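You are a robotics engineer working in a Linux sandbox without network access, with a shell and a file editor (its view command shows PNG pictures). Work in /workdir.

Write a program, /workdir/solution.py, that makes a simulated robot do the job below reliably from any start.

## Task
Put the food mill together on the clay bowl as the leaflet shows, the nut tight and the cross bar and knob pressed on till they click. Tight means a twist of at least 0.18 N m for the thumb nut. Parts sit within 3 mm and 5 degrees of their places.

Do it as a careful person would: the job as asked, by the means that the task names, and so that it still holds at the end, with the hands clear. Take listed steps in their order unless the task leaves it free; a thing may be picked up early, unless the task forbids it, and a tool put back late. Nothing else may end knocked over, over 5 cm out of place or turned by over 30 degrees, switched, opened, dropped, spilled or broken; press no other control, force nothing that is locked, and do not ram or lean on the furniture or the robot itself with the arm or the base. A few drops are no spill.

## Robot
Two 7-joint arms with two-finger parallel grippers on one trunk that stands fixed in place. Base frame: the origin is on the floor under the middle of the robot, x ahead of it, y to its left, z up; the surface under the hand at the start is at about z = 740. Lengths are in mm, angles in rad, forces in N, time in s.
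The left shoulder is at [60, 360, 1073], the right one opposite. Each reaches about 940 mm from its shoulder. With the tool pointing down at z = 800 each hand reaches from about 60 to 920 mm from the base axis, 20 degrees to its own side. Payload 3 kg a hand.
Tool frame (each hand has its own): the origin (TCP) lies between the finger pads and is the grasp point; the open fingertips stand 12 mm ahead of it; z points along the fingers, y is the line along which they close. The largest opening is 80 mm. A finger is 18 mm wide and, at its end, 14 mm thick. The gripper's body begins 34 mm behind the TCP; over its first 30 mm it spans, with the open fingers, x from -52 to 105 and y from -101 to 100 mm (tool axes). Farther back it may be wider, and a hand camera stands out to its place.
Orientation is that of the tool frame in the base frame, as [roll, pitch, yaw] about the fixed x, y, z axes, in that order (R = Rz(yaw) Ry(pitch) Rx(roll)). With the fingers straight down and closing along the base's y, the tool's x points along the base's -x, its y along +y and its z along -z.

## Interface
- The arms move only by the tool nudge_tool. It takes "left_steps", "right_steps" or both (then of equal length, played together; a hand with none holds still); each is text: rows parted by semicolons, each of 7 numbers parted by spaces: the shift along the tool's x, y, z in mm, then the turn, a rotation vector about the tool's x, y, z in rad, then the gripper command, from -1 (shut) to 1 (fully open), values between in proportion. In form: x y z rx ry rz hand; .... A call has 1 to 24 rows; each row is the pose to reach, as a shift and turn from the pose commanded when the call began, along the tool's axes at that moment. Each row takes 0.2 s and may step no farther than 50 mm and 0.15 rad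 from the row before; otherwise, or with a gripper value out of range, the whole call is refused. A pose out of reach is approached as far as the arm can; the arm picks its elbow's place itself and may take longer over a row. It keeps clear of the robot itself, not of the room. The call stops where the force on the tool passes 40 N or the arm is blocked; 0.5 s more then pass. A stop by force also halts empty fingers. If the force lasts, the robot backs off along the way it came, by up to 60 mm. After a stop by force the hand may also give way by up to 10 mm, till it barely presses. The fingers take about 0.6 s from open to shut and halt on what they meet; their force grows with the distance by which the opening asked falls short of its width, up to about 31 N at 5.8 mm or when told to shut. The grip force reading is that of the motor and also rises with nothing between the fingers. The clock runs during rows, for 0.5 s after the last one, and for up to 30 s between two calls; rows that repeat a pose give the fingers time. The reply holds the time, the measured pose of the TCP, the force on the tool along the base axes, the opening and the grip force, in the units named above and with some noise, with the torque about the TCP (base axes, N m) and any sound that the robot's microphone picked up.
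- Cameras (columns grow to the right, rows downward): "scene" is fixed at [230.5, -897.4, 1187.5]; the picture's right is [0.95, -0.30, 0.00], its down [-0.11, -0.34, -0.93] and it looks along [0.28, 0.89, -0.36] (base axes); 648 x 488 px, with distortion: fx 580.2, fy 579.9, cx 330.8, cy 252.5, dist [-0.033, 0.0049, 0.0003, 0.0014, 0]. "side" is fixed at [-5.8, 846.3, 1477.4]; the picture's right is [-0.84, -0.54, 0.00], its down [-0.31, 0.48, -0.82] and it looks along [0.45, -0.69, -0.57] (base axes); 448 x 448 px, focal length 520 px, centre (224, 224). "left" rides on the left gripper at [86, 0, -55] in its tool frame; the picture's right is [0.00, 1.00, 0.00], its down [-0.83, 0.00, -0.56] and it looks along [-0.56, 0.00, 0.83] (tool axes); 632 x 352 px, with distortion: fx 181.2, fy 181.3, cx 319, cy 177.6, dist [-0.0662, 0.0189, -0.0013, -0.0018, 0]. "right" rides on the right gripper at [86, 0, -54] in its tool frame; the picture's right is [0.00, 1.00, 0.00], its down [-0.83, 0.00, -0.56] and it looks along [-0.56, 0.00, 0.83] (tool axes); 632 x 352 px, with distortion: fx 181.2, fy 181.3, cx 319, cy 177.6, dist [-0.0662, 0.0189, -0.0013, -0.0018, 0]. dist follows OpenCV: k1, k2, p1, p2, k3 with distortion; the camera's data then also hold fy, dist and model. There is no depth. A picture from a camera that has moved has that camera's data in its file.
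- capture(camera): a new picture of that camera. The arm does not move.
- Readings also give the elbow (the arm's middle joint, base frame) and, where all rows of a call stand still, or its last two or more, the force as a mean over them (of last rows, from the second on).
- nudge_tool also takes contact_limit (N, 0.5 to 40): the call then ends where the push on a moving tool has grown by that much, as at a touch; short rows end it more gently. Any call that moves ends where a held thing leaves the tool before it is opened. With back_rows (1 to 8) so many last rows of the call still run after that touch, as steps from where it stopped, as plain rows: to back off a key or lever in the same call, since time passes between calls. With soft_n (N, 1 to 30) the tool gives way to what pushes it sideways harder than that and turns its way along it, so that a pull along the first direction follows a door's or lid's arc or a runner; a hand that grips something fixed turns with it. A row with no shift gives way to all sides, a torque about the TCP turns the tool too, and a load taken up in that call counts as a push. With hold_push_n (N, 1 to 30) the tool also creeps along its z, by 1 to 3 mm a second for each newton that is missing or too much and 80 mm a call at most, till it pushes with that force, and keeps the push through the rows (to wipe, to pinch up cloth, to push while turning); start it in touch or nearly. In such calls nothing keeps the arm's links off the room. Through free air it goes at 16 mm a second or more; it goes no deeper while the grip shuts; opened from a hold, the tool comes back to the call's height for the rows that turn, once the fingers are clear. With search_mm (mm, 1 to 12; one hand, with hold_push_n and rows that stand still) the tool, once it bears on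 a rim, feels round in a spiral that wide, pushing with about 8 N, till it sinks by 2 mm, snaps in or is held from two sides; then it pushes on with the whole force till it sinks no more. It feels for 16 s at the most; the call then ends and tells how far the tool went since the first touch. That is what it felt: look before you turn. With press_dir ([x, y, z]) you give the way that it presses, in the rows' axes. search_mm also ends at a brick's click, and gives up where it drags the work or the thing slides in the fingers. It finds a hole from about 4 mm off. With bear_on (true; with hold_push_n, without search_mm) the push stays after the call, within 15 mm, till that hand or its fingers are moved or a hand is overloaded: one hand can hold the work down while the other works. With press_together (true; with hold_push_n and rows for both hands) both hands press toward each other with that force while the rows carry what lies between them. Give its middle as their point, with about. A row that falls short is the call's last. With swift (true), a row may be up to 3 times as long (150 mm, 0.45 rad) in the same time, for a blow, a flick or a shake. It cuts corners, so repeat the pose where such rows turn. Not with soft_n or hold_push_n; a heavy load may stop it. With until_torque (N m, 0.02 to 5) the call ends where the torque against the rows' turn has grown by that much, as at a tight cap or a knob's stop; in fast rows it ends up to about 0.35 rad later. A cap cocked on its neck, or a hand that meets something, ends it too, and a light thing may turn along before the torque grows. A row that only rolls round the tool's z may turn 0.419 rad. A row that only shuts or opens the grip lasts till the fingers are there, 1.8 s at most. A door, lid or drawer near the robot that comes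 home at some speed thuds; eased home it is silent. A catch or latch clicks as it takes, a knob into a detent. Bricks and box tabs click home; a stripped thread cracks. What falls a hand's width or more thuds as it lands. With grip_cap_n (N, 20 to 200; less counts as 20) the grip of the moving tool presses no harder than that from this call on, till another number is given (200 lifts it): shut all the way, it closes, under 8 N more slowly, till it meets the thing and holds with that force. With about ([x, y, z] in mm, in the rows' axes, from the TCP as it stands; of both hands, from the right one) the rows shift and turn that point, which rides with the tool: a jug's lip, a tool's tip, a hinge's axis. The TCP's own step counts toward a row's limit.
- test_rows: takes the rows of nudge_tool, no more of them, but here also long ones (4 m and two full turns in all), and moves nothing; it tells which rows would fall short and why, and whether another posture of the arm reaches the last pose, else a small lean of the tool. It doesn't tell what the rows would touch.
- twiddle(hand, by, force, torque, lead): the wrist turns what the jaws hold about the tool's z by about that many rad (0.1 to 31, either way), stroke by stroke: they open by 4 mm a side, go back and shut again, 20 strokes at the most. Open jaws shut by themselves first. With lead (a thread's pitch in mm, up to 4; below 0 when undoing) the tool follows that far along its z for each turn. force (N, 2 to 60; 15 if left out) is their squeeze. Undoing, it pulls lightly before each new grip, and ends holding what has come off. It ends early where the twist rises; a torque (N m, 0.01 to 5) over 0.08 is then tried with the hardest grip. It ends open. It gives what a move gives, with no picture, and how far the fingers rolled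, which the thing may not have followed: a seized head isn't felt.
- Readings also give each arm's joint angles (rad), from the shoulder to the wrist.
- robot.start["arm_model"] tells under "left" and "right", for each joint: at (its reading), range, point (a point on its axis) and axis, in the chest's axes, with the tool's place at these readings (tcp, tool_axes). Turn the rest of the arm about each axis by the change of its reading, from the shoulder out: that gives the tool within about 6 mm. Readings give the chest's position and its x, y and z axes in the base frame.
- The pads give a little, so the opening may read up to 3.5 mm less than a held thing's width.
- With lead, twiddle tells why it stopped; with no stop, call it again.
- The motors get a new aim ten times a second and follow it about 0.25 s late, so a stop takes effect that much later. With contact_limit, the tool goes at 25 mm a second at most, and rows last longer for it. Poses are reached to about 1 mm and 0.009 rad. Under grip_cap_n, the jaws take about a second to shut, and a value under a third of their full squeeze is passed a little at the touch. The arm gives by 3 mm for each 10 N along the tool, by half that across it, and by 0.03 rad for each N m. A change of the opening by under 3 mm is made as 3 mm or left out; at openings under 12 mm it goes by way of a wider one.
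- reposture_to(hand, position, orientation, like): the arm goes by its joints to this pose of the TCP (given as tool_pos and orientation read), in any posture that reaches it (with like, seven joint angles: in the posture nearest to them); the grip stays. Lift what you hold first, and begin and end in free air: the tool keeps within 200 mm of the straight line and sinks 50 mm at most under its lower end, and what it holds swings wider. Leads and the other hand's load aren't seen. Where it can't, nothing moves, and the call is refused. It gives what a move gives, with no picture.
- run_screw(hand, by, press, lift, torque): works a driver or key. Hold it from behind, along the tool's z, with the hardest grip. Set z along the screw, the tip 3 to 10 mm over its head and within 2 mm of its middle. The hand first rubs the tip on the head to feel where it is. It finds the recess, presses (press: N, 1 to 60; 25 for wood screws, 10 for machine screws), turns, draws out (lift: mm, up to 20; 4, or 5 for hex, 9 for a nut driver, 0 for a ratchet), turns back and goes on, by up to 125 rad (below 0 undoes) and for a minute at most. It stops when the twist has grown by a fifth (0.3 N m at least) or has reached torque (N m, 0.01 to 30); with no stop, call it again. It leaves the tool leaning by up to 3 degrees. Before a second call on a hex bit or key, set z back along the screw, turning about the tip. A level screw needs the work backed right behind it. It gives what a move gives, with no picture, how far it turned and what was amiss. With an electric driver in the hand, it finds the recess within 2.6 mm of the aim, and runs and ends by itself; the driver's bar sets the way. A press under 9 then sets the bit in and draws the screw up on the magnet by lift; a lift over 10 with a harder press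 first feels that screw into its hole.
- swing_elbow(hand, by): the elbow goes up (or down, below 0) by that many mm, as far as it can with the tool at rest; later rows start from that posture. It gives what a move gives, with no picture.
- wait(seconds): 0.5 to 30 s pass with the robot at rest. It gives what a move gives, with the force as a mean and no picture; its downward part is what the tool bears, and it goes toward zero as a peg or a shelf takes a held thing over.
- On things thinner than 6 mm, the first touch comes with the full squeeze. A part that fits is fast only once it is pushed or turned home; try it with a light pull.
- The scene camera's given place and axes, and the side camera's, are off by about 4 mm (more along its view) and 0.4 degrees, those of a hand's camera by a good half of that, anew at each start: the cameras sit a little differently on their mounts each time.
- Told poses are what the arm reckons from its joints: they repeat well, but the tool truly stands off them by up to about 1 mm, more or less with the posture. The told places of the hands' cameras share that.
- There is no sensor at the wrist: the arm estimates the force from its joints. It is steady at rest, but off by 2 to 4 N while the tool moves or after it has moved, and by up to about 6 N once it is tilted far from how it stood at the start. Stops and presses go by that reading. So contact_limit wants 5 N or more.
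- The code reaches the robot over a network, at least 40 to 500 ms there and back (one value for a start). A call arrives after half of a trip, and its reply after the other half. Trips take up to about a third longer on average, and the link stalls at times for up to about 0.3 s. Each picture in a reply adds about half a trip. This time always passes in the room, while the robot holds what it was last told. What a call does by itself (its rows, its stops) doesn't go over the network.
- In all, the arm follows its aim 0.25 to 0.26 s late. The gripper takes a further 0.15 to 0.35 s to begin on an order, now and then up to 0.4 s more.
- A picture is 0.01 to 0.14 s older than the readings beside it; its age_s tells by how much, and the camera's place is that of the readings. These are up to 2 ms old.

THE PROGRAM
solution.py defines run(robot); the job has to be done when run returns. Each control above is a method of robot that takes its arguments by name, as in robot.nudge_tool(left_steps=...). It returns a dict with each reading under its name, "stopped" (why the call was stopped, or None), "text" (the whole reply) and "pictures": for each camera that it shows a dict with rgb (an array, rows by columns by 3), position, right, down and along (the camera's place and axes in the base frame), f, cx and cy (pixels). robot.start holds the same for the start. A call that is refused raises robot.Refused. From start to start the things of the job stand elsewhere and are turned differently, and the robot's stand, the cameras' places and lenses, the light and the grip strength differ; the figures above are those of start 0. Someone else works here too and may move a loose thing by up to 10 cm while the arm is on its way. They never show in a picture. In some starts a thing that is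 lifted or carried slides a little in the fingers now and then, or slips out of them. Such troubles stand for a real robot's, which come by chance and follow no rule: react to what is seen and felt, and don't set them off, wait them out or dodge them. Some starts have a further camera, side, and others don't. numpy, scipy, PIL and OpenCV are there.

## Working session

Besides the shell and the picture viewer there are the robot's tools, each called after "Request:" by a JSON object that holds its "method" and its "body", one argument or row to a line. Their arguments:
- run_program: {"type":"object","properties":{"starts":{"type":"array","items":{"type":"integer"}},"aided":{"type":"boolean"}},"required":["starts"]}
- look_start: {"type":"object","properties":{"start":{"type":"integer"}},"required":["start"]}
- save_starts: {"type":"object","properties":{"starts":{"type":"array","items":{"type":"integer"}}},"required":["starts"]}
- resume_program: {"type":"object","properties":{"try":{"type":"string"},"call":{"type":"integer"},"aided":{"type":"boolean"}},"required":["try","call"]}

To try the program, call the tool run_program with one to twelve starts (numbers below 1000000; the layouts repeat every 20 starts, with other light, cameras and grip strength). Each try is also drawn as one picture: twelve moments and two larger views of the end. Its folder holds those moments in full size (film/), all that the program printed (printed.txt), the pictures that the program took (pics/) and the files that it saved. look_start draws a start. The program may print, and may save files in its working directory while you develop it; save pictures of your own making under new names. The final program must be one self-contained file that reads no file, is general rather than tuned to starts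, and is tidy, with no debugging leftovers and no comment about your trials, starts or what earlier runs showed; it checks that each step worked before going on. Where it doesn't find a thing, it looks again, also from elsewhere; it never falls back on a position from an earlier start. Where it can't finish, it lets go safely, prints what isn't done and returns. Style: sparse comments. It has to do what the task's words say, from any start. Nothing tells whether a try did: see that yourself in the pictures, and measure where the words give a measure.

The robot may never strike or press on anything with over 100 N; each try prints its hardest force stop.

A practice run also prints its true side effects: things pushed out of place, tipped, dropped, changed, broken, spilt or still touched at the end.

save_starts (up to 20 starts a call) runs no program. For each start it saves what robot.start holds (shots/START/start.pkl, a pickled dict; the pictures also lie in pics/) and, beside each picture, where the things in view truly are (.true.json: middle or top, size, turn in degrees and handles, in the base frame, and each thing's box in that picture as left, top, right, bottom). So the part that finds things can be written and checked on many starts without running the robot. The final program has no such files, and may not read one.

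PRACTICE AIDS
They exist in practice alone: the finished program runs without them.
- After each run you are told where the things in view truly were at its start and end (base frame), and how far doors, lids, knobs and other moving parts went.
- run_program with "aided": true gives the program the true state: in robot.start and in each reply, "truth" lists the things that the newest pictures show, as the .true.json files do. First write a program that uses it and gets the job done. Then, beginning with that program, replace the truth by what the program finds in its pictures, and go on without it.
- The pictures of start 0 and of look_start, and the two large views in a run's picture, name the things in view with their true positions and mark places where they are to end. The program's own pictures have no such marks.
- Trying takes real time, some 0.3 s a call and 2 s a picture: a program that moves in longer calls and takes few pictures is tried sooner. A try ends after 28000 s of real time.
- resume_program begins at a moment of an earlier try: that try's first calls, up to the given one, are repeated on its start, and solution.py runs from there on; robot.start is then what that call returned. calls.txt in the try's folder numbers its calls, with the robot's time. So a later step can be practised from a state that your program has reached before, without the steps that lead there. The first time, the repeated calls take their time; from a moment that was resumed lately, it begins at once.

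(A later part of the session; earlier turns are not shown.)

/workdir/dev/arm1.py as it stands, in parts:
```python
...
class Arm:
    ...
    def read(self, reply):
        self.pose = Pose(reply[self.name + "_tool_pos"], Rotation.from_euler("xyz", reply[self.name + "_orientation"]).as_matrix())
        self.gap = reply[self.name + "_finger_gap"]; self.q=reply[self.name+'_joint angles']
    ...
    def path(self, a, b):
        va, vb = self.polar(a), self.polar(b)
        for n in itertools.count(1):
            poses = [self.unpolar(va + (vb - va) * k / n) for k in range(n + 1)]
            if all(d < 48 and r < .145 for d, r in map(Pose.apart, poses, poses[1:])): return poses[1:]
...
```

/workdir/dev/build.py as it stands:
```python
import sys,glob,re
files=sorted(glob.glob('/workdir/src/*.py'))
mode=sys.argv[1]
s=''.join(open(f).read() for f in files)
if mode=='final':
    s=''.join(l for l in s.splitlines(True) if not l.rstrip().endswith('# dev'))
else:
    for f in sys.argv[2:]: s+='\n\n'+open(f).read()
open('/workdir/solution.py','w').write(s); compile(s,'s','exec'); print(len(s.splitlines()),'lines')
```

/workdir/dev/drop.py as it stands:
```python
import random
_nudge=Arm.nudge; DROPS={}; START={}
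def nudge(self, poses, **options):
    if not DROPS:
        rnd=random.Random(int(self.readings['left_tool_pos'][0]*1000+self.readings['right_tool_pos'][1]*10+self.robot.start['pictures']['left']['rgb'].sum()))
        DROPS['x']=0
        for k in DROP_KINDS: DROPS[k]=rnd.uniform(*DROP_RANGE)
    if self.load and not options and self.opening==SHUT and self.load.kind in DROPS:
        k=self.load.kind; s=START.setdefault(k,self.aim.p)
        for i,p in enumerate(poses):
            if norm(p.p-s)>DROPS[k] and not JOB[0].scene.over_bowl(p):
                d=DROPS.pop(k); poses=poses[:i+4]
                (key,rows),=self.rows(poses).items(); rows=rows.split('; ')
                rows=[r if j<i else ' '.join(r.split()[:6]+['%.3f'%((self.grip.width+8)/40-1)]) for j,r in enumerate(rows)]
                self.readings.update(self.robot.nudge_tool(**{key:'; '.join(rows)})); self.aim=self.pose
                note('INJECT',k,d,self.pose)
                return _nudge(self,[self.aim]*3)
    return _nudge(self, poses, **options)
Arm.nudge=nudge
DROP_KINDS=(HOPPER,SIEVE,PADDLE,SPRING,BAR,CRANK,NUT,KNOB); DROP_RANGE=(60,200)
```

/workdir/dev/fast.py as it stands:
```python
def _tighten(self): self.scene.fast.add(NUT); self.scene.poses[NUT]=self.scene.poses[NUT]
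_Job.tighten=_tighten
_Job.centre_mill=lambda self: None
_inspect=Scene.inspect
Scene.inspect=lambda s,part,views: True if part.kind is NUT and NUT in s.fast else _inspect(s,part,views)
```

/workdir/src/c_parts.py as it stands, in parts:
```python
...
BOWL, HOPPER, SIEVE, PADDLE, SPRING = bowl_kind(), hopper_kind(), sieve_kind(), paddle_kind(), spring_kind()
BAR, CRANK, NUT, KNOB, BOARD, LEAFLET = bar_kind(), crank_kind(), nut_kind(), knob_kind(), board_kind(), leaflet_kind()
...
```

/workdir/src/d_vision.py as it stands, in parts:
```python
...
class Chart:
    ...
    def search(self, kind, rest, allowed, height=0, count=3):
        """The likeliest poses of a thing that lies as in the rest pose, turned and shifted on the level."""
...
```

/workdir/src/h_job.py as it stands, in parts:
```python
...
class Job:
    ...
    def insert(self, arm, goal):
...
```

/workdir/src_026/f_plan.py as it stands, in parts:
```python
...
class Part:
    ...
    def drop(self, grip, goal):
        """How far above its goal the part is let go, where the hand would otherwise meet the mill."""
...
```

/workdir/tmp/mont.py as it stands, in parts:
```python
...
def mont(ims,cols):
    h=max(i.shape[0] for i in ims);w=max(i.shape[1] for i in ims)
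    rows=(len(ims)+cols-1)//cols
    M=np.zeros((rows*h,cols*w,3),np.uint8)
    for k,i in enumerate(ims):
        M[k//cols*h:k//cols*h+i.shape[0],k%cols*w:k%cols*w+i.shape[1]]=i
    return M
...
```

View /workdir/runs/049_start114/film.png

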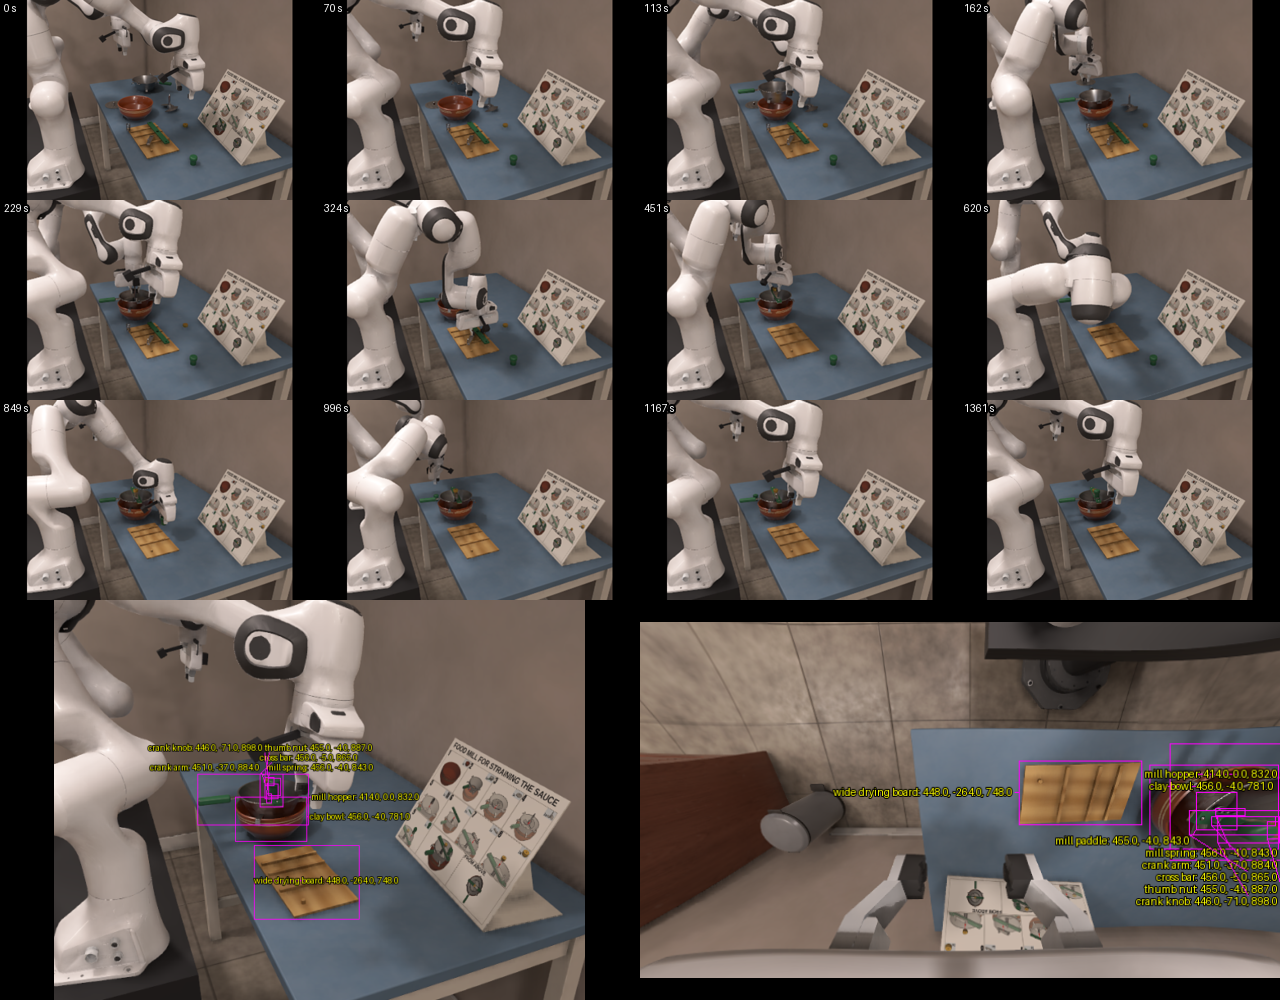

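```bash
cd /workdir && ls runs/049_start114 runs/049_start114/pics | head -30; ls runs/049_start114/pics | wc -l; tail -330 runs/049_start114/calls.txt | cut -c1-200 | head -120
```

```text
runs/049_start114:
calls.txt
film
film.png
pics
printed.txt
solution.py

runs/049_start114/pics:
000_left.json
000_left.png
000_right.json
000_right.png
000_scene.json
000_scene.png
000_side.json
000_side.png
003_left.json
003_left.png
006_left.json
006_left.png
008_left.json
008_left.png
011_left.json
011_left.png
013_left.json
013_left.png
016_right.json
016_right.png
018_right.json
244
547 854.5 s capture
548 856.1 s nudge_tool
549 856.2 s capture
550 858.8 s nudge_tool
551 859.7 s nudge_tool
552 860.8 s nudge_tool
553 861.8 s nudge_tool
554 863.8 s nudge_tool
555 864.8 s nudge_tool
556 866.4 s nudge_tool
557 867.4 s nudge_tool
558 868.9 s nudge_tool
559 869.9 s nudge_tool
560 871.7 s nudge_tool
561 872.7 s nudge_tool
562 874.3 s nudge_tool
563 875.3 s nudge_tool
564 876.9 s nudge_tool
565 877.9 s nudge_tool
566 879.4 s nudge_tool
567 880.4 s nudge_tool
568 882.0 s nudge_tool
569 883.0 s nudge_tool
570 884.5 s nudge_tool
571 885.5 s nudge_tool
572 887.1 s nudge_tool
573 888.1 s nudge_tool
574 889.7 s nudge_tool
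575 890.7 s nudge_tool
576 892.4 s nudge_tool
577 893.4 s nudge_tool
578 894.9 s nudge_tool
579 895.9 s nudge_tool
580 897.5 s nudge_tool
581 898.5 s nudge_tool
582 899.8 s nudge_tool
583 900.8 s nudge_tool
584 902.5 s nudge_tool
585 904.1 s nudge_tool
586 905.5 s nudge_tool
587 905.6 s capture
588 907.3 s nudge_tool
589 907.4 s capture
590 909.0 s nudge_tool
591 909.1 s capture
592 911.7 s nudge_tool
593 912.7 s nudge_tool
594 913.7 s nudge_tool
595 914.7 s nudge_tool
596 916.8 s nudge_tool
597 917.8 s nudge_tool
598 919.4 s nudge_tool
599 920.4 s nudge_tool
600 921.9 s nudge_tool
601 922.9 s nudge_tool
602 924.5 s nudge_tool
603 925.5 s nudge_tool
604 927.1 s nudge_tool
605 928.1 s nudge_tool
606 929.8 s nudge_tool
607 930.8 s nudge_tool
608 932.4 s nudge_tool
609 933.4 s nudge_tool
610 935.0 s nudge_tool
611 936.0 s nudge_tool
612 937.6 s nudge_tool
613 938.6 s nudge_tool
614 940.2 s nudge_tool
615 941.2 s nudge_tool
616 942.8 s nudge_tool
617 943.8 s nudge_tool
618 945.3 s nudge_tool
619 946.3 s nudge_tool
620 947.8 s nudge_tool
621 948.8 s nudge_tool
622 950.5 s nudge_tool
623 951.5 s nudge_tool
624 953.1 s nudge_tool
625 954.1 s nudge_tool
626 955.6 s nudge_tool
627 957.2 s nudge_tool
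628 958.8 s nudge_tool
629 962.7 s nudge_tool
630 966.1 s nudge_tool
631 966.2 s capture
632 967.7 s nudge_tool
633 970.7 s nudge_tool
634 971.9 s nudge_tool
635 973.3 s nudge_tool
636 977.8 s nudge_tool
637 982.0 s nudge_tool
638 984.1 s test_rows
639 986.1 s swing_elbow
640 991.2 s nudge_tool
641 996.0 s nudge_tool
642 996.1 s capture
643 997.7 s nudge_tool
644 997.8 s capture
645 999.3 s nudge_tool
646 999.4 s capture
647 1001.3 s nudge_tool
648 1002.3 s nudge_tool
649 1003.3 s nudge_tool
650 1005.7 s nudge_tool
651 1006.9 s nudge_tool
652 1008.5 s nudge_tool
653 1013.7 s nudge_tool
654 1018.5 s nudge_tool
655 1018.6 s capture
656 1020.4 s nudge_tool
657 1020.5 s capture
658 1022.0 s nudge_tool
659 1022.1 s capture
660 1024.7 s nudge_tool
661 1025.7 s nudge_tool
662 1026.7 s nudge_tool
663 1027.7 s nudge_tool
664 1029.4 s nudge_tool
665 1030.4 s nudge_tool
666 1032.2 s nudge_tool
```

```bash
cd /workdir && ls runs/049_start114/pics/*.png | sed 's/.*\///' | tr '\n' ' '; echo; cat tmp/mont.py; cat dev/restore.py; cat dev/x6.py; sed -n 520,548p runs/049_start114/calls.txt
```

```text
000_left.png 000_right.png 000_scene.png 000_side.png 003_left.png 006_left.png 008_left.png 011_left.png 013_left.png 016_right.png 018_right.png 021_right.png 024_right.png 026_right.png 032_left.png 035_left.png 037_left.png 050_left.png 052_left.png 054_left.png 065_left.png 067_left.png 076_right.png 078_right.png 080_right.png 091_right.png 093_right.png 095_right.png 105_right.png 107_right.png 113_left.png 115_left.png 118_left.png 128_left.png 130_left.png 132_left.png 141_left.png 143_left.png 147_left.png 149_left.png 151_left.png 156_left.png 158_left.png 160_left.png 169_left.png 171_left.png 173_left.png 184_left.png 186_left.png 192_right.png 194_right.png 196_right.png 205_right.png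 207_right.png 209_right.png 222_right.png 224_right.png 230_left.png 232_left.png 234_left.png 243_left.png 245_left.png 247_left.png 255_left.png 257_left.png 261_right.png 263_right.png 265_right.png 274_right.png 276_right.png 278_right.png 288_right.png 290_right.png 576_right.png 578_right.png 581_right.png 583_right.png 585_right.png 593_right.png 595_right.png 597_right.png 636_right.png 638_right.png 640_right.png 681_right.png 693_right.png 695_right.png 697_right.png 706_right.png 708_right.png 710_right.png 749_right.png 751_right.png 753_right.png 792_right.png 800_left.png 802_left.png 804_left.png 806_left.png 809_left.png 811_right.png 813_right.png 815_right.png 817_right.png 819_right.png 823_right.png 825_right.png 827_right.png 836_right.png 838_right.png 840_right.png 878_right.png 880_right.png 882_right.png 905_right.png 907_right.png 911_left.png 913_left.png 915_left.png 927_left.png 929_left.png 931_left.png 
import pickle,cv2,numpy as np,sys
def mont(ims,cols):
    h=max(i.shape[0] for i in ims);w=max(i.shape[1] for i in ims)
    rows=(len(ims)+cols-1)//cols
    M=np.zeros((rows*h,cols*w,3),np.uint8)
    for k,i in enumerate(ims):
        M[k//cols*h:k//cols*h+i.shape[0],k%cols*w:k%cols*w+i.shape[1]]=i
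    return M
if __name__=='__main__':
    for a in range(0,20,6):
        ims=[]
        for s in range(a,min(20,a+6)):
            d=pickle.load(open(f'shots/{s}/start.pkl','rb'))
            i=d['pictures']['scene']['rgb'][...,::-1].copy()
            cv2.putText(i,str(s),(10,30),0,1,(0,255,255),2)
            ims.append(i)
        cv2.imwrite(f'tmp/m{a}.png',mont(ims,3))
def restore(job,run,call,mill):
    L=pickle.load(open(f'/workdir/runs/{run}/log.pkl','rb')); sc=job.scene
    for a in job.arms:
        m,a.bias,a.tint=L[-1]['arms'][a.name]; a.mount=Pose(m,MOUNT.R); a.posture=vec(0,-.16,0,2.14,0,1.16,0)
    for e in L:
        if e['tag']=='pic' and e['n']<=call:
            for t in e['truth'] or []: TRUTH[NAMES[t['name']]]=t
    sc.table=pickle.load(open('/workdir/tmp/scene%d.pkl'%(int(run.split('start')[1])%20),'rb'))[1]
    for k in THINGS:
        t=TRUTH[k.name]; R=turn(np.radians(t['yaw'])*UP); p=vec(*t['centre'])-R@k.middle; p[2]=t['foot_top_z'][0]; sc.poses[k]=Pose(p,R)
    sc.mill=mill; sc.hopper_yaw=sc.poses[HOPPER].yaw
    print({k.name:fmt(p) for k,p in sc.poses.items()},file=OUT)
def run(robot):
    job=JOB[0]=_Job(Spy(robot)); L,R=job.arms
    restore(job,'041_start66',356,[BOWL,HOPPER,SIEVE,PADDLE,SPRING])
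    R.load=PARTS[BAR]; R.grip=[g for g in R.load.grips if norm(g.pose.p-(-22,0,13))<.1][0]; R.held=R.grip.pose.inv; R.opening=SHUT
    job.scene.poses[BAR]=upright((400,-200,755))
    job.turn_over(R); job.clear_hands(); job.persist(job.mount,PARTS[BAR]); job.clear_hands()
520 803.1 s nudge_tool
521 804.5 s nudge_tool
522 806.1 s nudge_tool
523 809.2 s swing_elbow
524 813.5 s nudge_tool
525 817.7 s nudge_tool
526 819.0 s swing_elbow
527 822.1 s nudge_tool
528 825.3 s nudge_tool
529 825.4 s capture
530 826.9 s nudge_tool
531 827.0 s capture
532 829.1 s test_rows
533 834.1 s nudge_tool
534 834.2 s capture
535 835.7 s nudge_tool
536 835.8 s capture
537 837.5 s nudge_tool
538 837.6 s capture
539 839.8 s nudge_tool
540 842.2 s nudge_tool
541 844.1 s nudge_tool
542 845.7 s nudge_tool
543 849.4 s nudge_tool
544 852.6 s nudge_tool
545 852.7 s capture
546 854.4 s nudge_tool
547 854.5 s capture
548 856.1 s nudge_tool
```

```bash
cd /workdir && python3 - <<'EOF'
import cv2,sys
sys.path.insert(0,'tmp')
from mont import mont
ims=[]
for n in (593,595,597,636,638,640,706,708,710,836,838,840):
    i=cv2.imread(f'runs/049_start114/pics/{n}_right.png')[40:300,170:470]
    i=cv2.resize(i,None,fx=1.6,fy=1.6,interpolation=cv2.INTER_CUBIC); cv2.putText(i,str(n),(5,25),0,.8,(0,255,255),2); ims.append(i)
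cv2.imwrite('tmp/a.png',mont(ims,3))
EOF
```

```text
(no output)
```

View /workdir/tmp/a.png

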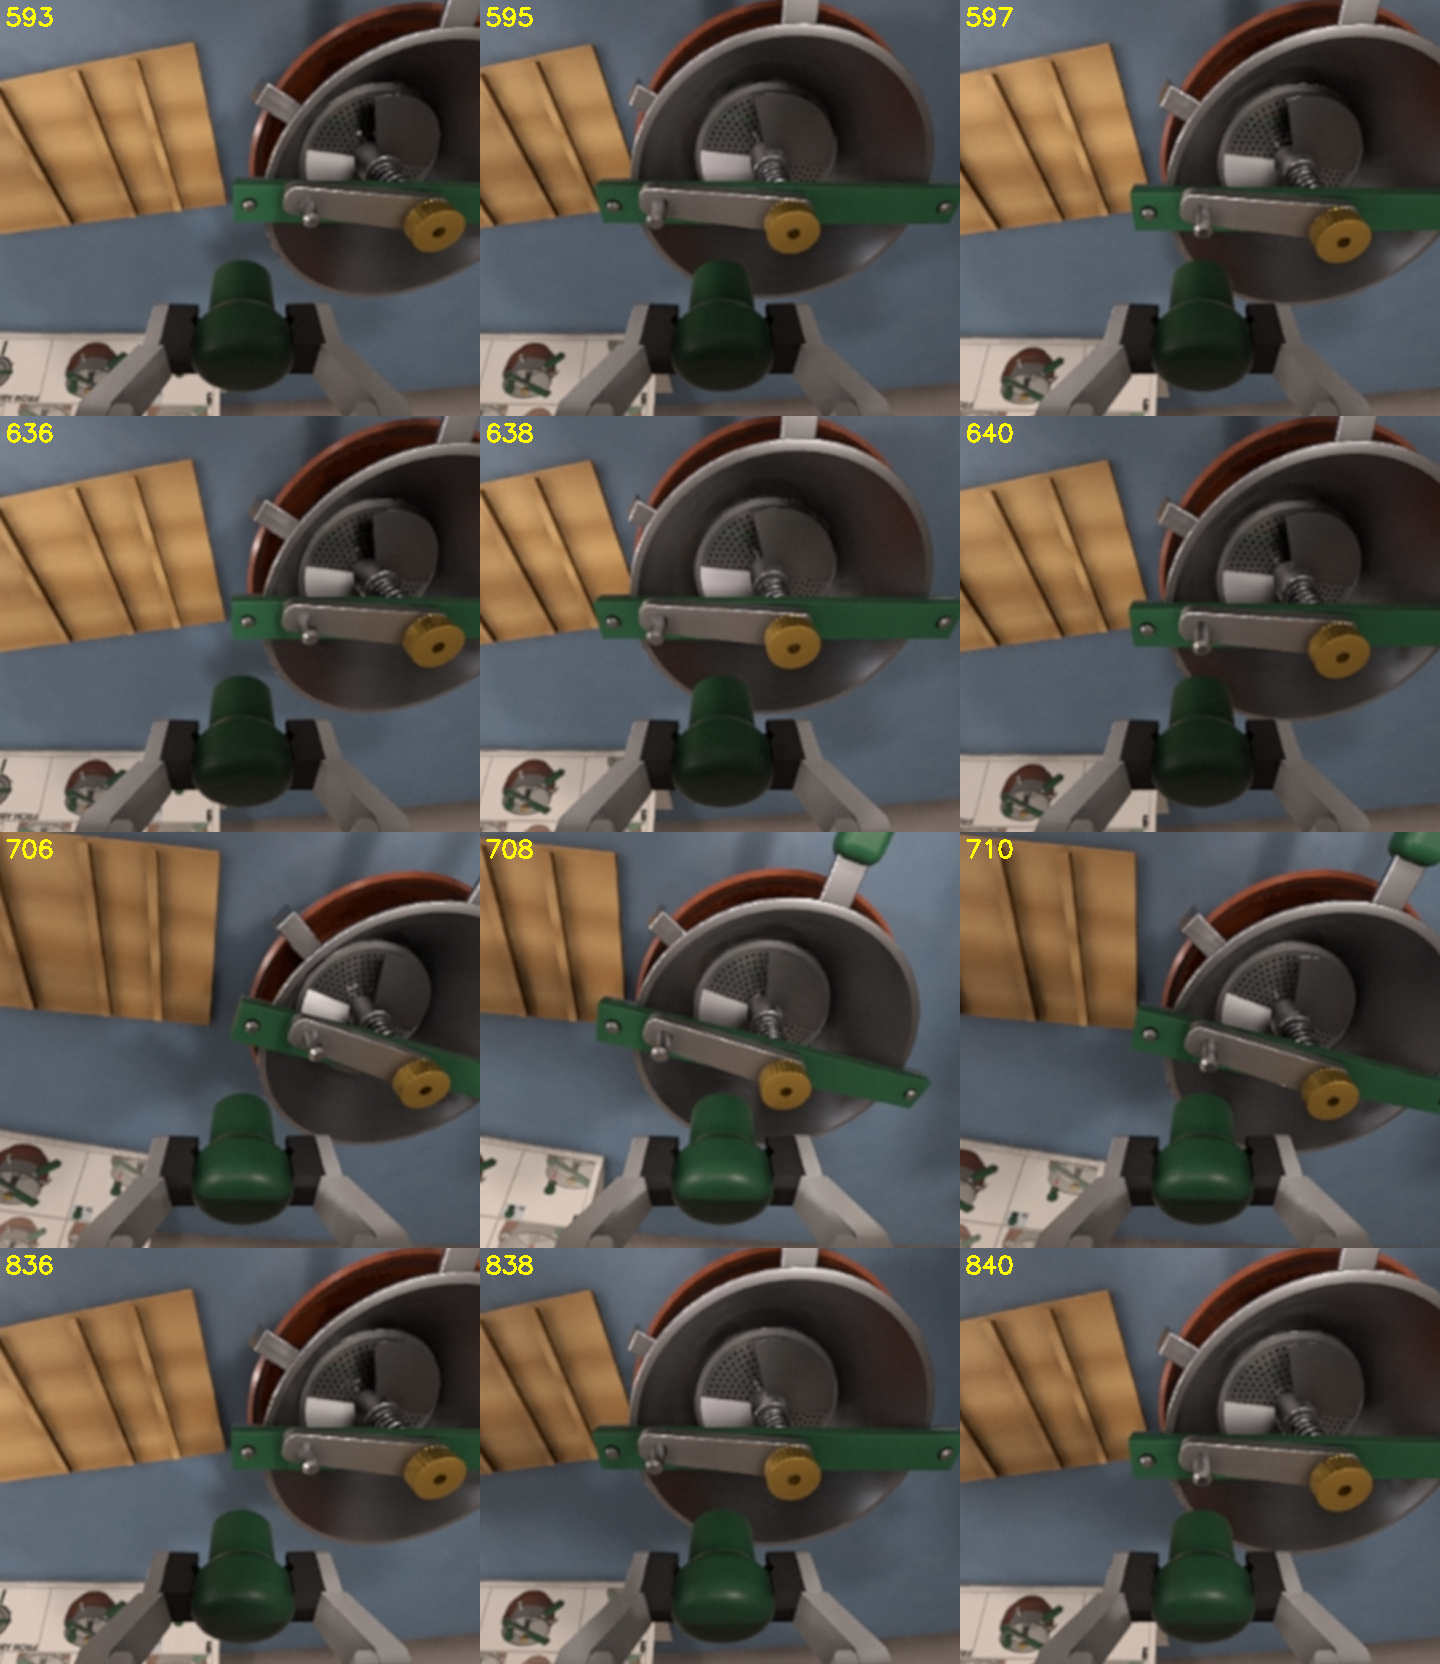

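```bash
cd /workdir
cp -r src src_049; cat > dev/stress.py <<'EOF'
import os,re
_m=re.search(r'start(\d+)',os.getcwd()); print('cwd',os.getcwd())
STRESS=abs(1)
def run(robot,_inner=run):
    g=globals()
    if abs(robot.start['pictures']['left']['rgb'].astype(float).mean()-REF)>0.3:
        exec(open('/workdir/dev/drop.py').read(),g); exec(open('/workdir/dev/fast.py').read(),g)
        g['DROP_KINDS']=(PADDLE,SPRING,BAR,CRANK,NUT,KNOB); print('stress')
    _inner(robot)
EOF
python3 - <<'EOF'
import cv2
m=cv2.imread('/workdir/runs/049_start114/pics/000_left.png').astype(float).mean()
open('/workdir/dev/stress.py','a').write('REF=%f\n'%m); print(m)
EOF
python3 dev/build.py dev dev/hooks.py dev/stress.py
```

```text
95.55495420981971
2056 lines
```

Request:
{"method": "run_program", "body": {
  "starts": [114,85,86,87,88],
  "aided": true
}}

```text
start 114: the program ran to its end; ended at 934 s after 592 calls; force stops 0; side effects: none; picture: runs/050_start114/film.png
truly, at the start (base frame, mm): clay bowl middle [456.0, -5.0, 781.0], turned -178.0 degrees; mill hopper middle [669.0, 332.0, 780.0], turned 46.0 degrees; sieve disc middle [379.0, 180.0, 750.0], turned 112.0 degrees; mill paddle middle [661.0, 7.0, 786.0], turned -146.0 degrees; mill spring middle [370.0, -154.0, 764.0], turned -176.0 degrees; crank arm middle [431.0, -292.0, 767.0], turned -122.0 degrees; cross bar middle [487.0, -243.0, 759.0], turned -88.0 degrees; thumb nut middle [647.0, -218.0, 747.0], turned 158.0 degrees; crank knob middle [537.0, -501.0, 759.0], turned 25.0 degrees; wide drying board middle [447.0, -264.0, 748.0], turned -88.0 degrees; instruction leaflet middle [821.0, -389.0, 873.0], turned -96.0 degrees
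truly, at the end (base frame, mm): clay bowl middle [456.0, -5.0, 781.0], turned -178.0 degrees; mill hopper middle [413.0, -4.0, 832.0], turned -91.0 degrees; sieve disc middle [457.0, -5.0, 805.0], turned 11.0 degrees; mill paddle middle [456.0, -6.0, 843.0], turned 88.0 degrees; mill spring middle [457.0, -5.0, 843.0], turned 125.0 degrees; crank arm middle [456.0, -39.0, 884.0], turned -91.0 degrees; cross bar middle [456.0, -5.0, 865.0], turned -91.0 degrees; thumb nut middle [456.0, -6.0, 887.0], turned 97.0 degrees; crank knob middle [455.0, -73.0, 898.0], turned 9.0 degrees; wide drying board middle [448.0, -264.0, 748.0], turned -88.0 degrees
cwd /workdir/runs/050_start114
The food mill stands assembled on the bowl.
cpu 139

start 85: the program ran to its end; ended at 1115 s after 548 calls; force stops 0; side effects: none; picture: runs/050_start85/film.png
truly, at the start (base frame, mm): clay bowl middle [573.0, 91.0, 781.0], turned 92.0 degrees; mill hopper middle [558.0, 422.0, 780.0], turned -145.0 degrees; sieve disc middle [378.0, 150.0, 750.0], turned -117.0 degrees; mill paddle middle [617.0, -77.0, 786.0], turned -91.0 degrees; mill spring middle [510.0, -41.0, 757.0], turned -77.0 degrees; crank arm middle [349.0, -152.0, 768.0], turned 105.0 degrees; cross bar middle [439.0, -196.0, 759.0], turned -83.0 degrees; thumb nut middle [530.0, -274.0, 747.0], turned 55.0 degrees; crank knob middle [591.0, -372.0, 759.0], turned 178.0 degrees; wide drying board middle [402.0, -221.0, 748.0], turned -83.0 degrees; instruction leaflet middle [801.0, -224.0, 873.0], turned -94.0 degrees
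truly, at the end (base frame, mm): clay bowl middle [573.0, 91.0, 781.0], turned 92.0 degrees; mill hopper middle [614.0, 104.0, 832.0], turned 105.0 degrees; sieve disc middle [573.0, 93.0, 805.0], turned -13.0 degrees; mill paddle middle [573.0, 92.0, 843.0], turned -75.0 degrees; mill spring middle [573.0, 93.0, 843.0], turned -167.0 degrees; crank arm middle [565.0, 125.0, 884.0], turned 105.0 degrees; cross bar middle [573.0, 93.0, 865.0], turned -75.0 degrees; thumb nut middle [573.0, 92.0, 893.0], turned -168.0 degrees; crank knob middle [556.0, 158.0, 897.0], turned -54.0 degrees
cwd /workdir/runs/050_start85
stress
Trying again: the paddle slipped out of the fingers.
Trying again: the spring slipped out of the fingers.
Trying again: the bar slipped out of the fingers.
Trying again: something is in the way to the bar.
Trying again: the crank slipped out of the fingers.
Trying again: the nut slipped out of the fingers.
Trying again: the knob slipped out of the fingers.
The food mill stands assembled on the bowl.
cpu 199

start 86: the program ran to its end; ended at 828 s after 357 calls; force stops 0; side effects: none; picture: runs/050_start86/film.png
truly, at the start (base frame, mm): clay bowl middle [638.0, 16.0, 781.0], turned -89.0 degrees; mill hopper middle [621.0, 342.0, 780.0], turned -151.0 degrees; sieve disc middle [466.0, 51.0, 750.0], turned 180.0 degrees; mill paddle middle [868.0, 27.0, 786.0], turned 151.0 degrees; mill spring middle [683.0, -313.0, 757.0], turned -28.0 degrees; crank arm middle [687.0, -136.0, 753.0], turned -23.0 degrees; cross bar middle [541.0, -214.0, 759.0], turned -85.0 degrees; thumb nut middle [797.0, -389.0, 747.0], turned -118.0 degrees; crank knob middle [677.0, -433.0, 759.0], turned 36.0 degrees; wide drying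 board middle [503.0, -238.0, 748.0], turned -85.0 degrees
truly, at the end (base frame, mm): clay bowl middle [638.0, 16.0, 781.0], turned -89.0 degrees; mill hopper middle [680.0, 27.0, 832.0], turned 105.0 degrees; sieve disc middle [639.0, 16.0, 805.0], turned 75.0 degrees; mill paddle middle [639.0, 16.0, 843.0], turned 105.0 degrees; mill spring middle [638.0, 16.0, 843.0], turned 112.0 degrees; crank arm middle [688.0, -135.0, 753.0], turned -25.0 degrees; cross bar middle [603.0, -108.0, 744.0], turned -39.0 degrees; thumb nut middle [797.0, -389.0, 747.0], turned -118.0 degrees; crank knob middle [677.0, -433.0, 759.0], turned 36.0 degrees
cwd /workdir/runs/050_start86
stress
Trying again: the left arm did not reach its aim.
Trying again: the paddle slipped out of the fingers.
Trying again: the spring slipped out of the fingers.
Trying again: the bar slipped out of the fingers.
Trying again: there is no way to take the bar.
Trying again: there is no way to take the bar.
Trying again: there is no way to take the bar.
Stopped because there is no way to take the bar. Not done: fit the bar, fit the crank, fit the nut, fit the knob, tighten the nut, centre the mill.
cpu 297

start 87: the program ran to its end; ended at 2000 s after 913 calls; force stops 0; side effects: none; picture: runs/050_start87/film.png
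truly, at the start (base frame, mm): clay bowl middle [768.0, 62.0, 781.0], turned 75.0 degrees; mill hopper middle [763.0, 316.0, 780.0], turned 91.0 degrees; sieve disc middle [518.0, 347.0, 750.0], turned 114.0 degrees; mill paddle middle [549.0, 24.0, 786.0], turned -145.0 degrees; mill spring middle [464.0, -89.0, 757.0], turned -70.0 degrees; crank arm middle [481.0, -165.0, 758.0], turned 39.0 degrees; cross bar middle [614.0, -241.0, 759.0], turned -88.0 degrees; thumb nut middle [795.0, -233.0, 747.0], turned 22.0 degrees; crank knob middle [777.0, -354.0, 759.0], turned -71.0 degrees; wide drying board middle [575.0, -262.0, 748.0], turned -88.0 degrees
truly, at the end (base frame, mm): clay bowl middle [768.0, 62.0, 781.0], turned 75.0 degrees; mill hopper middle [726.0, 72.0, 832.0], turned -107.0 degrees; sieve disc middle [767.0, 59.0, 805.0], turned 6.0 degrees; mill paddle middle [767.0, 59.0, 843.0], turned 73.0 degrees; mill spring middle [766.0, 59.0, 843.0], turned -75.0 degrees; crank arm middle [601.0, -58.0, 750.0], turned -2.0 degrees; cross bar middle [767.0, 59.0, 865.0], turned 73.0 degrees; thumb nut middle [795.0, -233.0, 747.0], turned 22.0 degrees; crank knob middle [777.0, -354.0, 759.0], turned -71.0 degrees
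cwd /workdir/runs/050_start87
stress
Trying again: the paddle slipped out of the fingers.
Trying again: the spring slipped out of the fingers.
Trying again: the bar slipped out of the fingers.
Trying again: the crank slipped out of the fingers.
Trying again: the crank is not where a hand can take it.
Trying again: the fingers missed the crank.
Trying again: the fingers missed the crank.
Trying again: the fingers missed the crank.
Stopped because the fingers missed the crank. Not done: fit the crank, fit the nut, fit the knob, tighten the nut, centre the mill.
cpu 522

start 88: the program ran to its end; ended at 661 s after 287 calls; force stops 0; side effects: none; picture: runs/050_start88/film.png
truly, at the start (base frame, mm): clay bowl middle [580.0, 38.0, 781.0], turned -82.0 degrees; mill hopper middle [677.0, 359.0, 780.0], turned 159.0 degrees; sieve disc middle [412.0, 270.0, 750.0], turned -91.0 degrees; mill paddle middle [621.0, -184.0, 786.0], turned 19.0 degrees; mill spring middle [346.0, -168.0, 757.0], turned 44.0 degrees; crank arm middle [353.0, 109.0, 753.0], turned -1.0 degrees; cross bar middle [490.0, -215.0, 759.0], turned -90.0 degrees; thumb nut middle [342.0, -286.0, 747.0], turned -114.0 degrees; crank knob middle [570.0, -314.0, 759.0], turned -135.0 degrees; wide drying board middle [450.0, -235.0, 748.0], turned -90.0 degrees; instruction leaflet middle [817.0, -329.0, 873.0], turned -92.0 degrees
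truly, at the end (base frame, mm): clay bowl middle [580.0, 38.0, 781.0], turned -82.0 degrees; mill hopper middle [621.0, 39.0, 832.0], turned 90.0 degrees; sieve disc middle [579.0, 40.0, 805.0], turned -2.0 degrees; mill paddle middle [579.0, 39.0, 843.0], turned 89.0 degrees; mill spring middle [483.0, -36.0, 757.0], turned -32.0 degrees; crank arm middle [353.0, 109.0, 753.0], turned -1.0 degrees; cross bar middle [490.0, -215.0, 759.0], turned -90.0 degrees; thumb nut middle [342.0, -286.0, 747.0], turned -114.0 degrees; crank knob middle [570.0, -314.0, 759.0], turned -135.0 degrees
cwd /workdir/runs/050_start88
stress
Trying again: the paddle slipped out of the fingers.
Trying again: the spring slipped out of the fingers.
Trying again: there is no way to take the spring.
Trying again: there is no way to take the spring.
Trying again: there is no way to take the spring.
Stopped because there is no way to take the spring. Not done: fit the spring, fit the bar, fit the crank, fit the nut, fit the knob, tighten the nut, centre the mill.
cpu 217
```

```bash
cd /workdir; grep -v '^      \.' runs/050_start114/log.txt | grep -n -i "knob\|press" | tail -30; echo; grep -h "down knob" runs/04[0-8]*/log.txt runs/050*/log.txt | awk '{print $5,$6,$7,$8}' | head -80
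```

```text
8:  39.9 #21 search knob 1.10 (536.8 -501.6 740.1 y0.0 t-0.2,0.1)  TRUE(537.0 -501.0 740 y25 t0)
74: 408.2 #227 press 14  (456.7 -7.2 871.3 y89.5 t-0.1,-0.6) 
75: 410.4 #228 press 18  (457.0 -7.1 871.2 y89.5 t-0.1,-0.6) 
76: 412.7 #229 press 22 heard: snap (456.7 -7.6 870.0 y89.5 t-0.2,-0.6) 
137: 841.6 #534 options knob 167 [[2.10 right] [2.10 right]] 
138: 852.1 #541 search knob 1.13 (536.6 -501.2 739.8 y0.0 t-0.1,-0.0)  TRUE(537.0 -501.0 740 y25 t0)
139: 856.5 #544 grasp knob (536.5 -501.2 767.8 y0.0 t-0.1,-0.0)  TRUE(537.0 -501.0 740 y25 t0)
140: 872.5 #554 hold knob (0.4 0.0 28.0 y0.0 t-0.0,-0.0) [0.85 (0.3 -0.2 28.0 y0.0 t-0.1,-0.2)] [0.85 (0.4 -0.3 28.0 y0.0 t-0.1,-0.5)] 
143: 872.5 #554 seat knob (457.3 -76.6 880.0 y-15.9 t0.0,0.0) (457.7 -76.6 908.1 y-15.9 t0.0,-0.2)  TRUE(459.0 -78.0 920 y9 t0)
144: 880.9 #558 down knob [0.00 0.00 0.00] 0.72  TRUE(459.0 -78.0 920 y9 t0)
145: 882.9 #559 press 14  (458.4 -76.2 908.8 y-16.0 t-0.5,-0.3) 
146: 885.0 #560 press 18  (458.5 -76.3 908.8 y-15.9 t-0.3,-0.6) 
147: 887.6 #561 press 22 heard: snap (458.6 -76.2 907.7 y-16.0 t-0.3,-0.4) 
149: 893.4 #567 inspect knob 0.55 1.23 (457.4 -76.6 879.9 y-15.7 t0.0,0.0) (456.7 -76.4 880.5 y-15.7 t0.6,1.1)  TRUE(458.0 -76.0 879 y9 t0)

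[0.00 0.00 0.00] 0.72
[0.00 0.00 0.00] -0.52
```

```bash
cd /workdir && for s in 86 87 88; do echo == $s; grep -v '^      \.' runs/050_start$s/log.txt | grep -v "search\|elbow" | tail -32 | cut -c1-220; done
```

```text
== 86
 496.3 #208 INJECT spring 107.51 (697.3 -168.2 825.3 y74.8 t-0.0,0.3)  TRUE(683.0 -313.0 740 y-28 t0)
 498.0 #209 TROUBLE the spring slipped out of the fingers 
 498.0 #209 SLIP spring (697.3 -168.2 803.5 y44.8 t-0.0,0.2)  TRUE(683.0 -313.0 740 y-28 t0)
 508.7 #216 options spring 126 [[2.90 right] [2.90 right]] 
 520.3 #226 grasp spring (696.4 -203.7 762.0 y15.0 t0.0,-0.0)  TRUE(698.0 -205.0 740 y6 t0)
 537.7 #236 mill hopper 0.50 (639.5 17.4 791.7 y104.6 t-0.3,-0.1)  TRUE(638.9 16.0 791 y105 t0)
 537.7 #236 refine paddle 0.54 (639.2 16.4 797.5 y105.3 t-0.1,-0.1)  TRUE(639.0 16.0 797 y105 t0)
 537.7 #236 seat spring (639.2 16.4 825.5 y104.6 t0.0,0.0) (639.3 16.2 847.4 y119.6 t-0.0,-0.0)  TRUE(640.0 16.0 909 y112 t0)
 549.8 #242 down spring [0.00 0.00 0.00] 20.37  TRUE(640.0 16.0 909 y112 t0)
 555.9 #248 mill hopper 0.53 (639.4 17.5 791.6 y104.9 t-0.1,-0.3)  TRUE(638.9 16.0 791 y105 t0)
 555.9 #248 inspect spring 0.43 0.77 (639.0 16.5 825.4 y104.9 t0.0,0.0) (638.3 16.6 826.7 y105.0 t-0.3,1.8)  TRUE(638.0 16.0 825 y112 t0)
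 555.9 #248 options bar 116 [[3.60 right] [3.60 right]] 
 566.4 #256 grasp bar (540.5 -213.5 767.5 y94.6 t-0.1,-0.2)  TRUE(541.0 -214.0 755 y-85 t0)
 575.6 #260 INJECT bar 189.95 (639.9 -57.8 922.0 y101.6 t0.0,0.0)  TRUE(541.0 -214.0 755 y-85 t0)
 577.4 #261 TROUBLE the bar slipped out of the fingers 
 577.4 #261 SLIP bar (639.7 -57.6 909.6 y101.6 t-0.1,-0.1)  TRUE(541.0 -214.0 755 y-85 t0)
 582.0 #266 mill hopper 0.53 (639.5 17.3 791.5 y104.6 t-0.4,-0.1)  TRUE(638.9 16.0 791 y105 t0)
 582.0 #266 inspect bar 0.15 0.13 (639.4 16.8 861.5 y104.6 t0.0,0.0) (638.9 17.2 860.1 y104.9 t0.4,-1.0)  TRUE(603.0 -108.0 740 y-39 t0)
 589.3 #272 mill hopper 0.53 (639.4 17.5 791.6 y104.7 t-0.3,-0.4)  TRUE(638.9 16.0 791 y105 t0)
 589.3 #272 inspect bar 0.14 0.12 (639.2 17.1 861.6 y104.7 t0.0,0.0) (639.3 16.9 853.1 y104.4 t-0.5,-0.1)  TRUE(603.0 -108.0 740 y-39 t0)
 636.3 #293 mill hopper 0.52 (639.0 16.3 791.3 y104.8 t0.1,-0.0)  TRUE(638.9 16.0 791 y105 t0)
 636.3 #293 options bar 0 [] 
 636.3 #293 TROUBLE there is no way to take the bar 
 699.5 #314 mill hopper 0.50 (638.9 15.9 791.3 y104.8 t0.1,0.2)  TRUE(638.9 16.0 791 y105 t0)
 699.5 #314 options bar 0 [] 
 699.5 #314 TROUBLE there is no way to take the bar 
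 764.1 #336 mill hopper 0.51 (638.9 16.0 791.1 y104.8 t0.1,0.0)  TRUE(638.9 16.0 791 y105 t0)
 764.1 #336 options bar 0 [] 
 764.1 #336 TROUBLE there is no way to take the bar 
 828.0 #357 mill hopper 0.52 (639.0 15.9 791.2 y104.8 t0.1,0.0)  TRUE(638.9 16.0 791 y105 t0)
 828.0 #357 options bar 0 [] 
 828.0 #357 TROUBLE there is no way to take the bar 
== 87
1085.6 #544 mill hopper 0.50 (765.6 55.6 791.0 y-107.6 t0.1,0.1)  TRUE(766.6 59.6 791 y-107 t0)
1156.6 #571 mill hopper 0.49 (765.6 55.6 791.2 y-107.6 t0.2,0.2)  TRUE(766.6 59.6 791 y-107 t0)
1187.5 #579 options crank 88 [[5.80 left] [6.10 left]] 
1220.2 #596 options crank 123 [[7.60 left] [7.80 left]] 
1236.6 #610 grasp crank (610.3 -65.8 760.4 y175.3 t-7.3,-1.5)  TRUE(568.8 -53.1 739 y-10 t90)
1240.5 #612 TROUBLE the fingers missed the crank 
1296.0 #637 mill hopper 0.50 (765.5 56.0 791.7 y-107.4 t0.0,0.4)  TRUE(766.6 59.6 791 y-107 t0)
1296.0 #637 options crank 85 [[7.80 left] [8.10 left]] 
1330.4 #648 grasp crank (590.6 -64.7 752.6 y-3.7 t0.1,-0.0)  TRUE(567.4 -52.1 739 y-5 t90)
1334.2 #650 TROUBLE the fingers missed the crank 
1383.2 #674 mill hopper 0.50 (765.7 56.0 791.7 y-107.5 t-0.0,0.3)  TRUE(766.6 59.6 791 y-107 t0)
1383.2 #674 options crank 85 [[8.10 left] [8.20 left]] 
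1383.2 #674 relays crank 0 [[8.00 right] [8.00 right]] 
1479.2 #710 mill hopper 0.51 (765.6 56.0 791.5 y-107.4 t-0.0,0.3)  TRUE(766.6 59.6 791 y-107 t0)
1559.3 #737 mill hopper 0.46 (765.9 57.3 790.1 y-107.4 t0.1,-0.5)  TRUE(766.6 59.6 791 y-107 t0)
1559.3 #737 options crank 116 [[6.70 right] [8.20 right]] 
1638.7 #771 mill hopper 0.51 (765.5 55.9 791.4 y-107.5 t-0.0,0.3)  TRUE(766.6 59.6 791 y-107 t0)
1638.7 #771 options crank 85 [[8.10 left] [8.50 left]] 
1638.7 #771 relays crank 0 [[9.10 left] [9.10 left]] 
1727.4 #805 mill hopper 0.50 (765.6 56.0 791.6 y-107.4 t-0.0,0.2)  TRUE(766.6 59.6 791 y-107 t0)
1727.4 #805 options crank 85 [[8.10 left] [8.50 left]] 
1727.4 #805 relays crank 0 [[8.90 left] [8.90 left]] 
1818.2 #840 mill hopper 0.49 (765.4 55.9 791.0 y-107.6 t0.1,0.1)  TRUE(766.6 59.6 791 y-107 t0)
1844.3 #846 options crank 85 [[8.00 left] [8.40 left]] 
1851.3 #848 relays crank 0 [[9.50 right] [9.50 right]] 
1885.9 #867 grasp crank (636.7 -78.7 775.6 y67.6 t-9.5,-20.9)  TRUE(567.4 -53.6 739 y-4 t90)
1889.8 #869 TROUBLE the fingers missed the crank 
1938.8 #893 mill hopper 0.50 (765.8 56.0 791.9 y-107.4 t-0.1,0.3)  TRUE(766.6 59.6 791 y-107 t0)
1938.8 #893 options crank 85 [[8.10 left] [8.50 left]] 
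1938.8 #893 relays crank 0 [[9.60 right] [9.70 right]] 
1984.5 #907 grasp crank (602.6 -67.0 752.7 y-2.1 t0.3,-0.0)  TRUE(567.4 -53.6 739 y-4 t90)
1988.3 #909 TROUBLE the fingers missed the crank 
== 88
 267.2 #133 down paddle [0.00 0.00 0.00] -0.23  TRUE(580.0 41.0 890 y89 t0)
 273.4 #139 mill hopper 0.55 (579.4 39.9 792.1 y89.6 t-0.1,-0.1)  TRUE(578.5 39.0 791 y90 t0)
 273.4 #139 inspect paddle 0.59 0.56 (579.6 41.0 798.1 y89.6 t0.0,0.0) (579.7 41.2 797.8 y88.9 t-0.1,-0.1)  TRUE(579.0 41.0 797 y89 t0)
 298.9 #150 mill hopper 0.55 (578.7 39.2 792.3 y89.9 t0.3,0.0)  TRUE(578.5 39.0 791 y90 t0)
 298.9 #150 refine paddle 0.62 (579.4 41.1 798.1 y89.3 t0.2,-0.0)  TRUE(579.0 41.0 797 y89 t0)
 298.9 #150 off paddle [-0.72 -1.85 -0.00]  TRUE(579.0 41.0 797 y89 t0)
 303.3 #153 grasp paddle (579.6 41.1 862.1 y-150.7 t0.2,-0.0)  TRUE(579.0 41.0 797 y89 t0)
 319.1 #165 mill hopper 0.55 (578.5 39.3 792.1 y89.9 t0.3,0.1)  TRUE(578.5 39.0 791 y90 t0)
 319.1 #165 refine paddle 0.64 (578.3 39.3 797.7 y89.4 t0.3,-0.0)  TRUE(579.0 39.0 797 y89 t0)
 319.1 #165 off paddle [0.21 0.08 -0.00]  TRUE(579.0 39.0 797 y89 t0)
 319.1 #165 options spring 249 [[2.90 left] [2.90 left]] 
 339.4 #174 grasp spring (348.2 -167.5 762.0 y0.0 t0.0,-0.0)  TRUE(346.0 -168.0 740 y44 t0)
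 351.1 #178 INJECT spring 183.62 (469.2 -67.9 862.8 y-73.1 t0.1,0.0)  TRUE(346.0 -168.0 740 y44 t0)
 352.8 #179 TROUBLE the spring slipped out of the fingers 
 352.8 #179 SLIP spring (468.6 -66.8 840.8 y-73.1 t0.1,0.0)  TRUE(346.0 -168.0 740 y44 t0)
 361.1 #186 options spring 0 [] 
 361.1 #186 TROUBLE there is no way to take the spring 
 413.1 #209 mill hopper 0.45 (580.2 38.6 791.6 y89.5 t-0.1,-0.1)  TRUE(578.5 39.0 791 y90 t0)
 413.1 #209 options spring 2 [[9.70 left] [10.20 right]] 
 413.1 #209 relays spring 0 [[13.70 left] [13.70 left]] 
 455.5 #217 options spring 0 [] 
 455.5 #217 TROUBLE there is no way to take the spring 
 509.6 #242 mill hopper 0.47 (580.1 38.6 791.5 y89.6 t-0.1,-0.0)  TRUE(578.5 39.0 791 y90 t0)
 509.6 #242 options spring 2 [[10.80 left] [11.20 right]] 
 509.6 #242 relays spring 0 [[14.70 left] [14.80 left]] 
 551.8 #250 options spring 0 [] 
 551.8 #250 TROUBLE there is no way to take the spring 
 606.4 #275 mill hopper 0.48 (580.1 38.6 791.4 y89.6 t-0.1,-0.1)  TRUE(578.5 39.0 791 y90 t0)
 606.4 #275 options spring 2 [[12.30 left] [12.70 right]] 
 606.4 #275 relays spring 0 [[16.20 left] [16.30 left]] 
 650.0 #283 options spring 0 [] 
 650.0 #283 TROUBLE there is no way to take the spring 
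```

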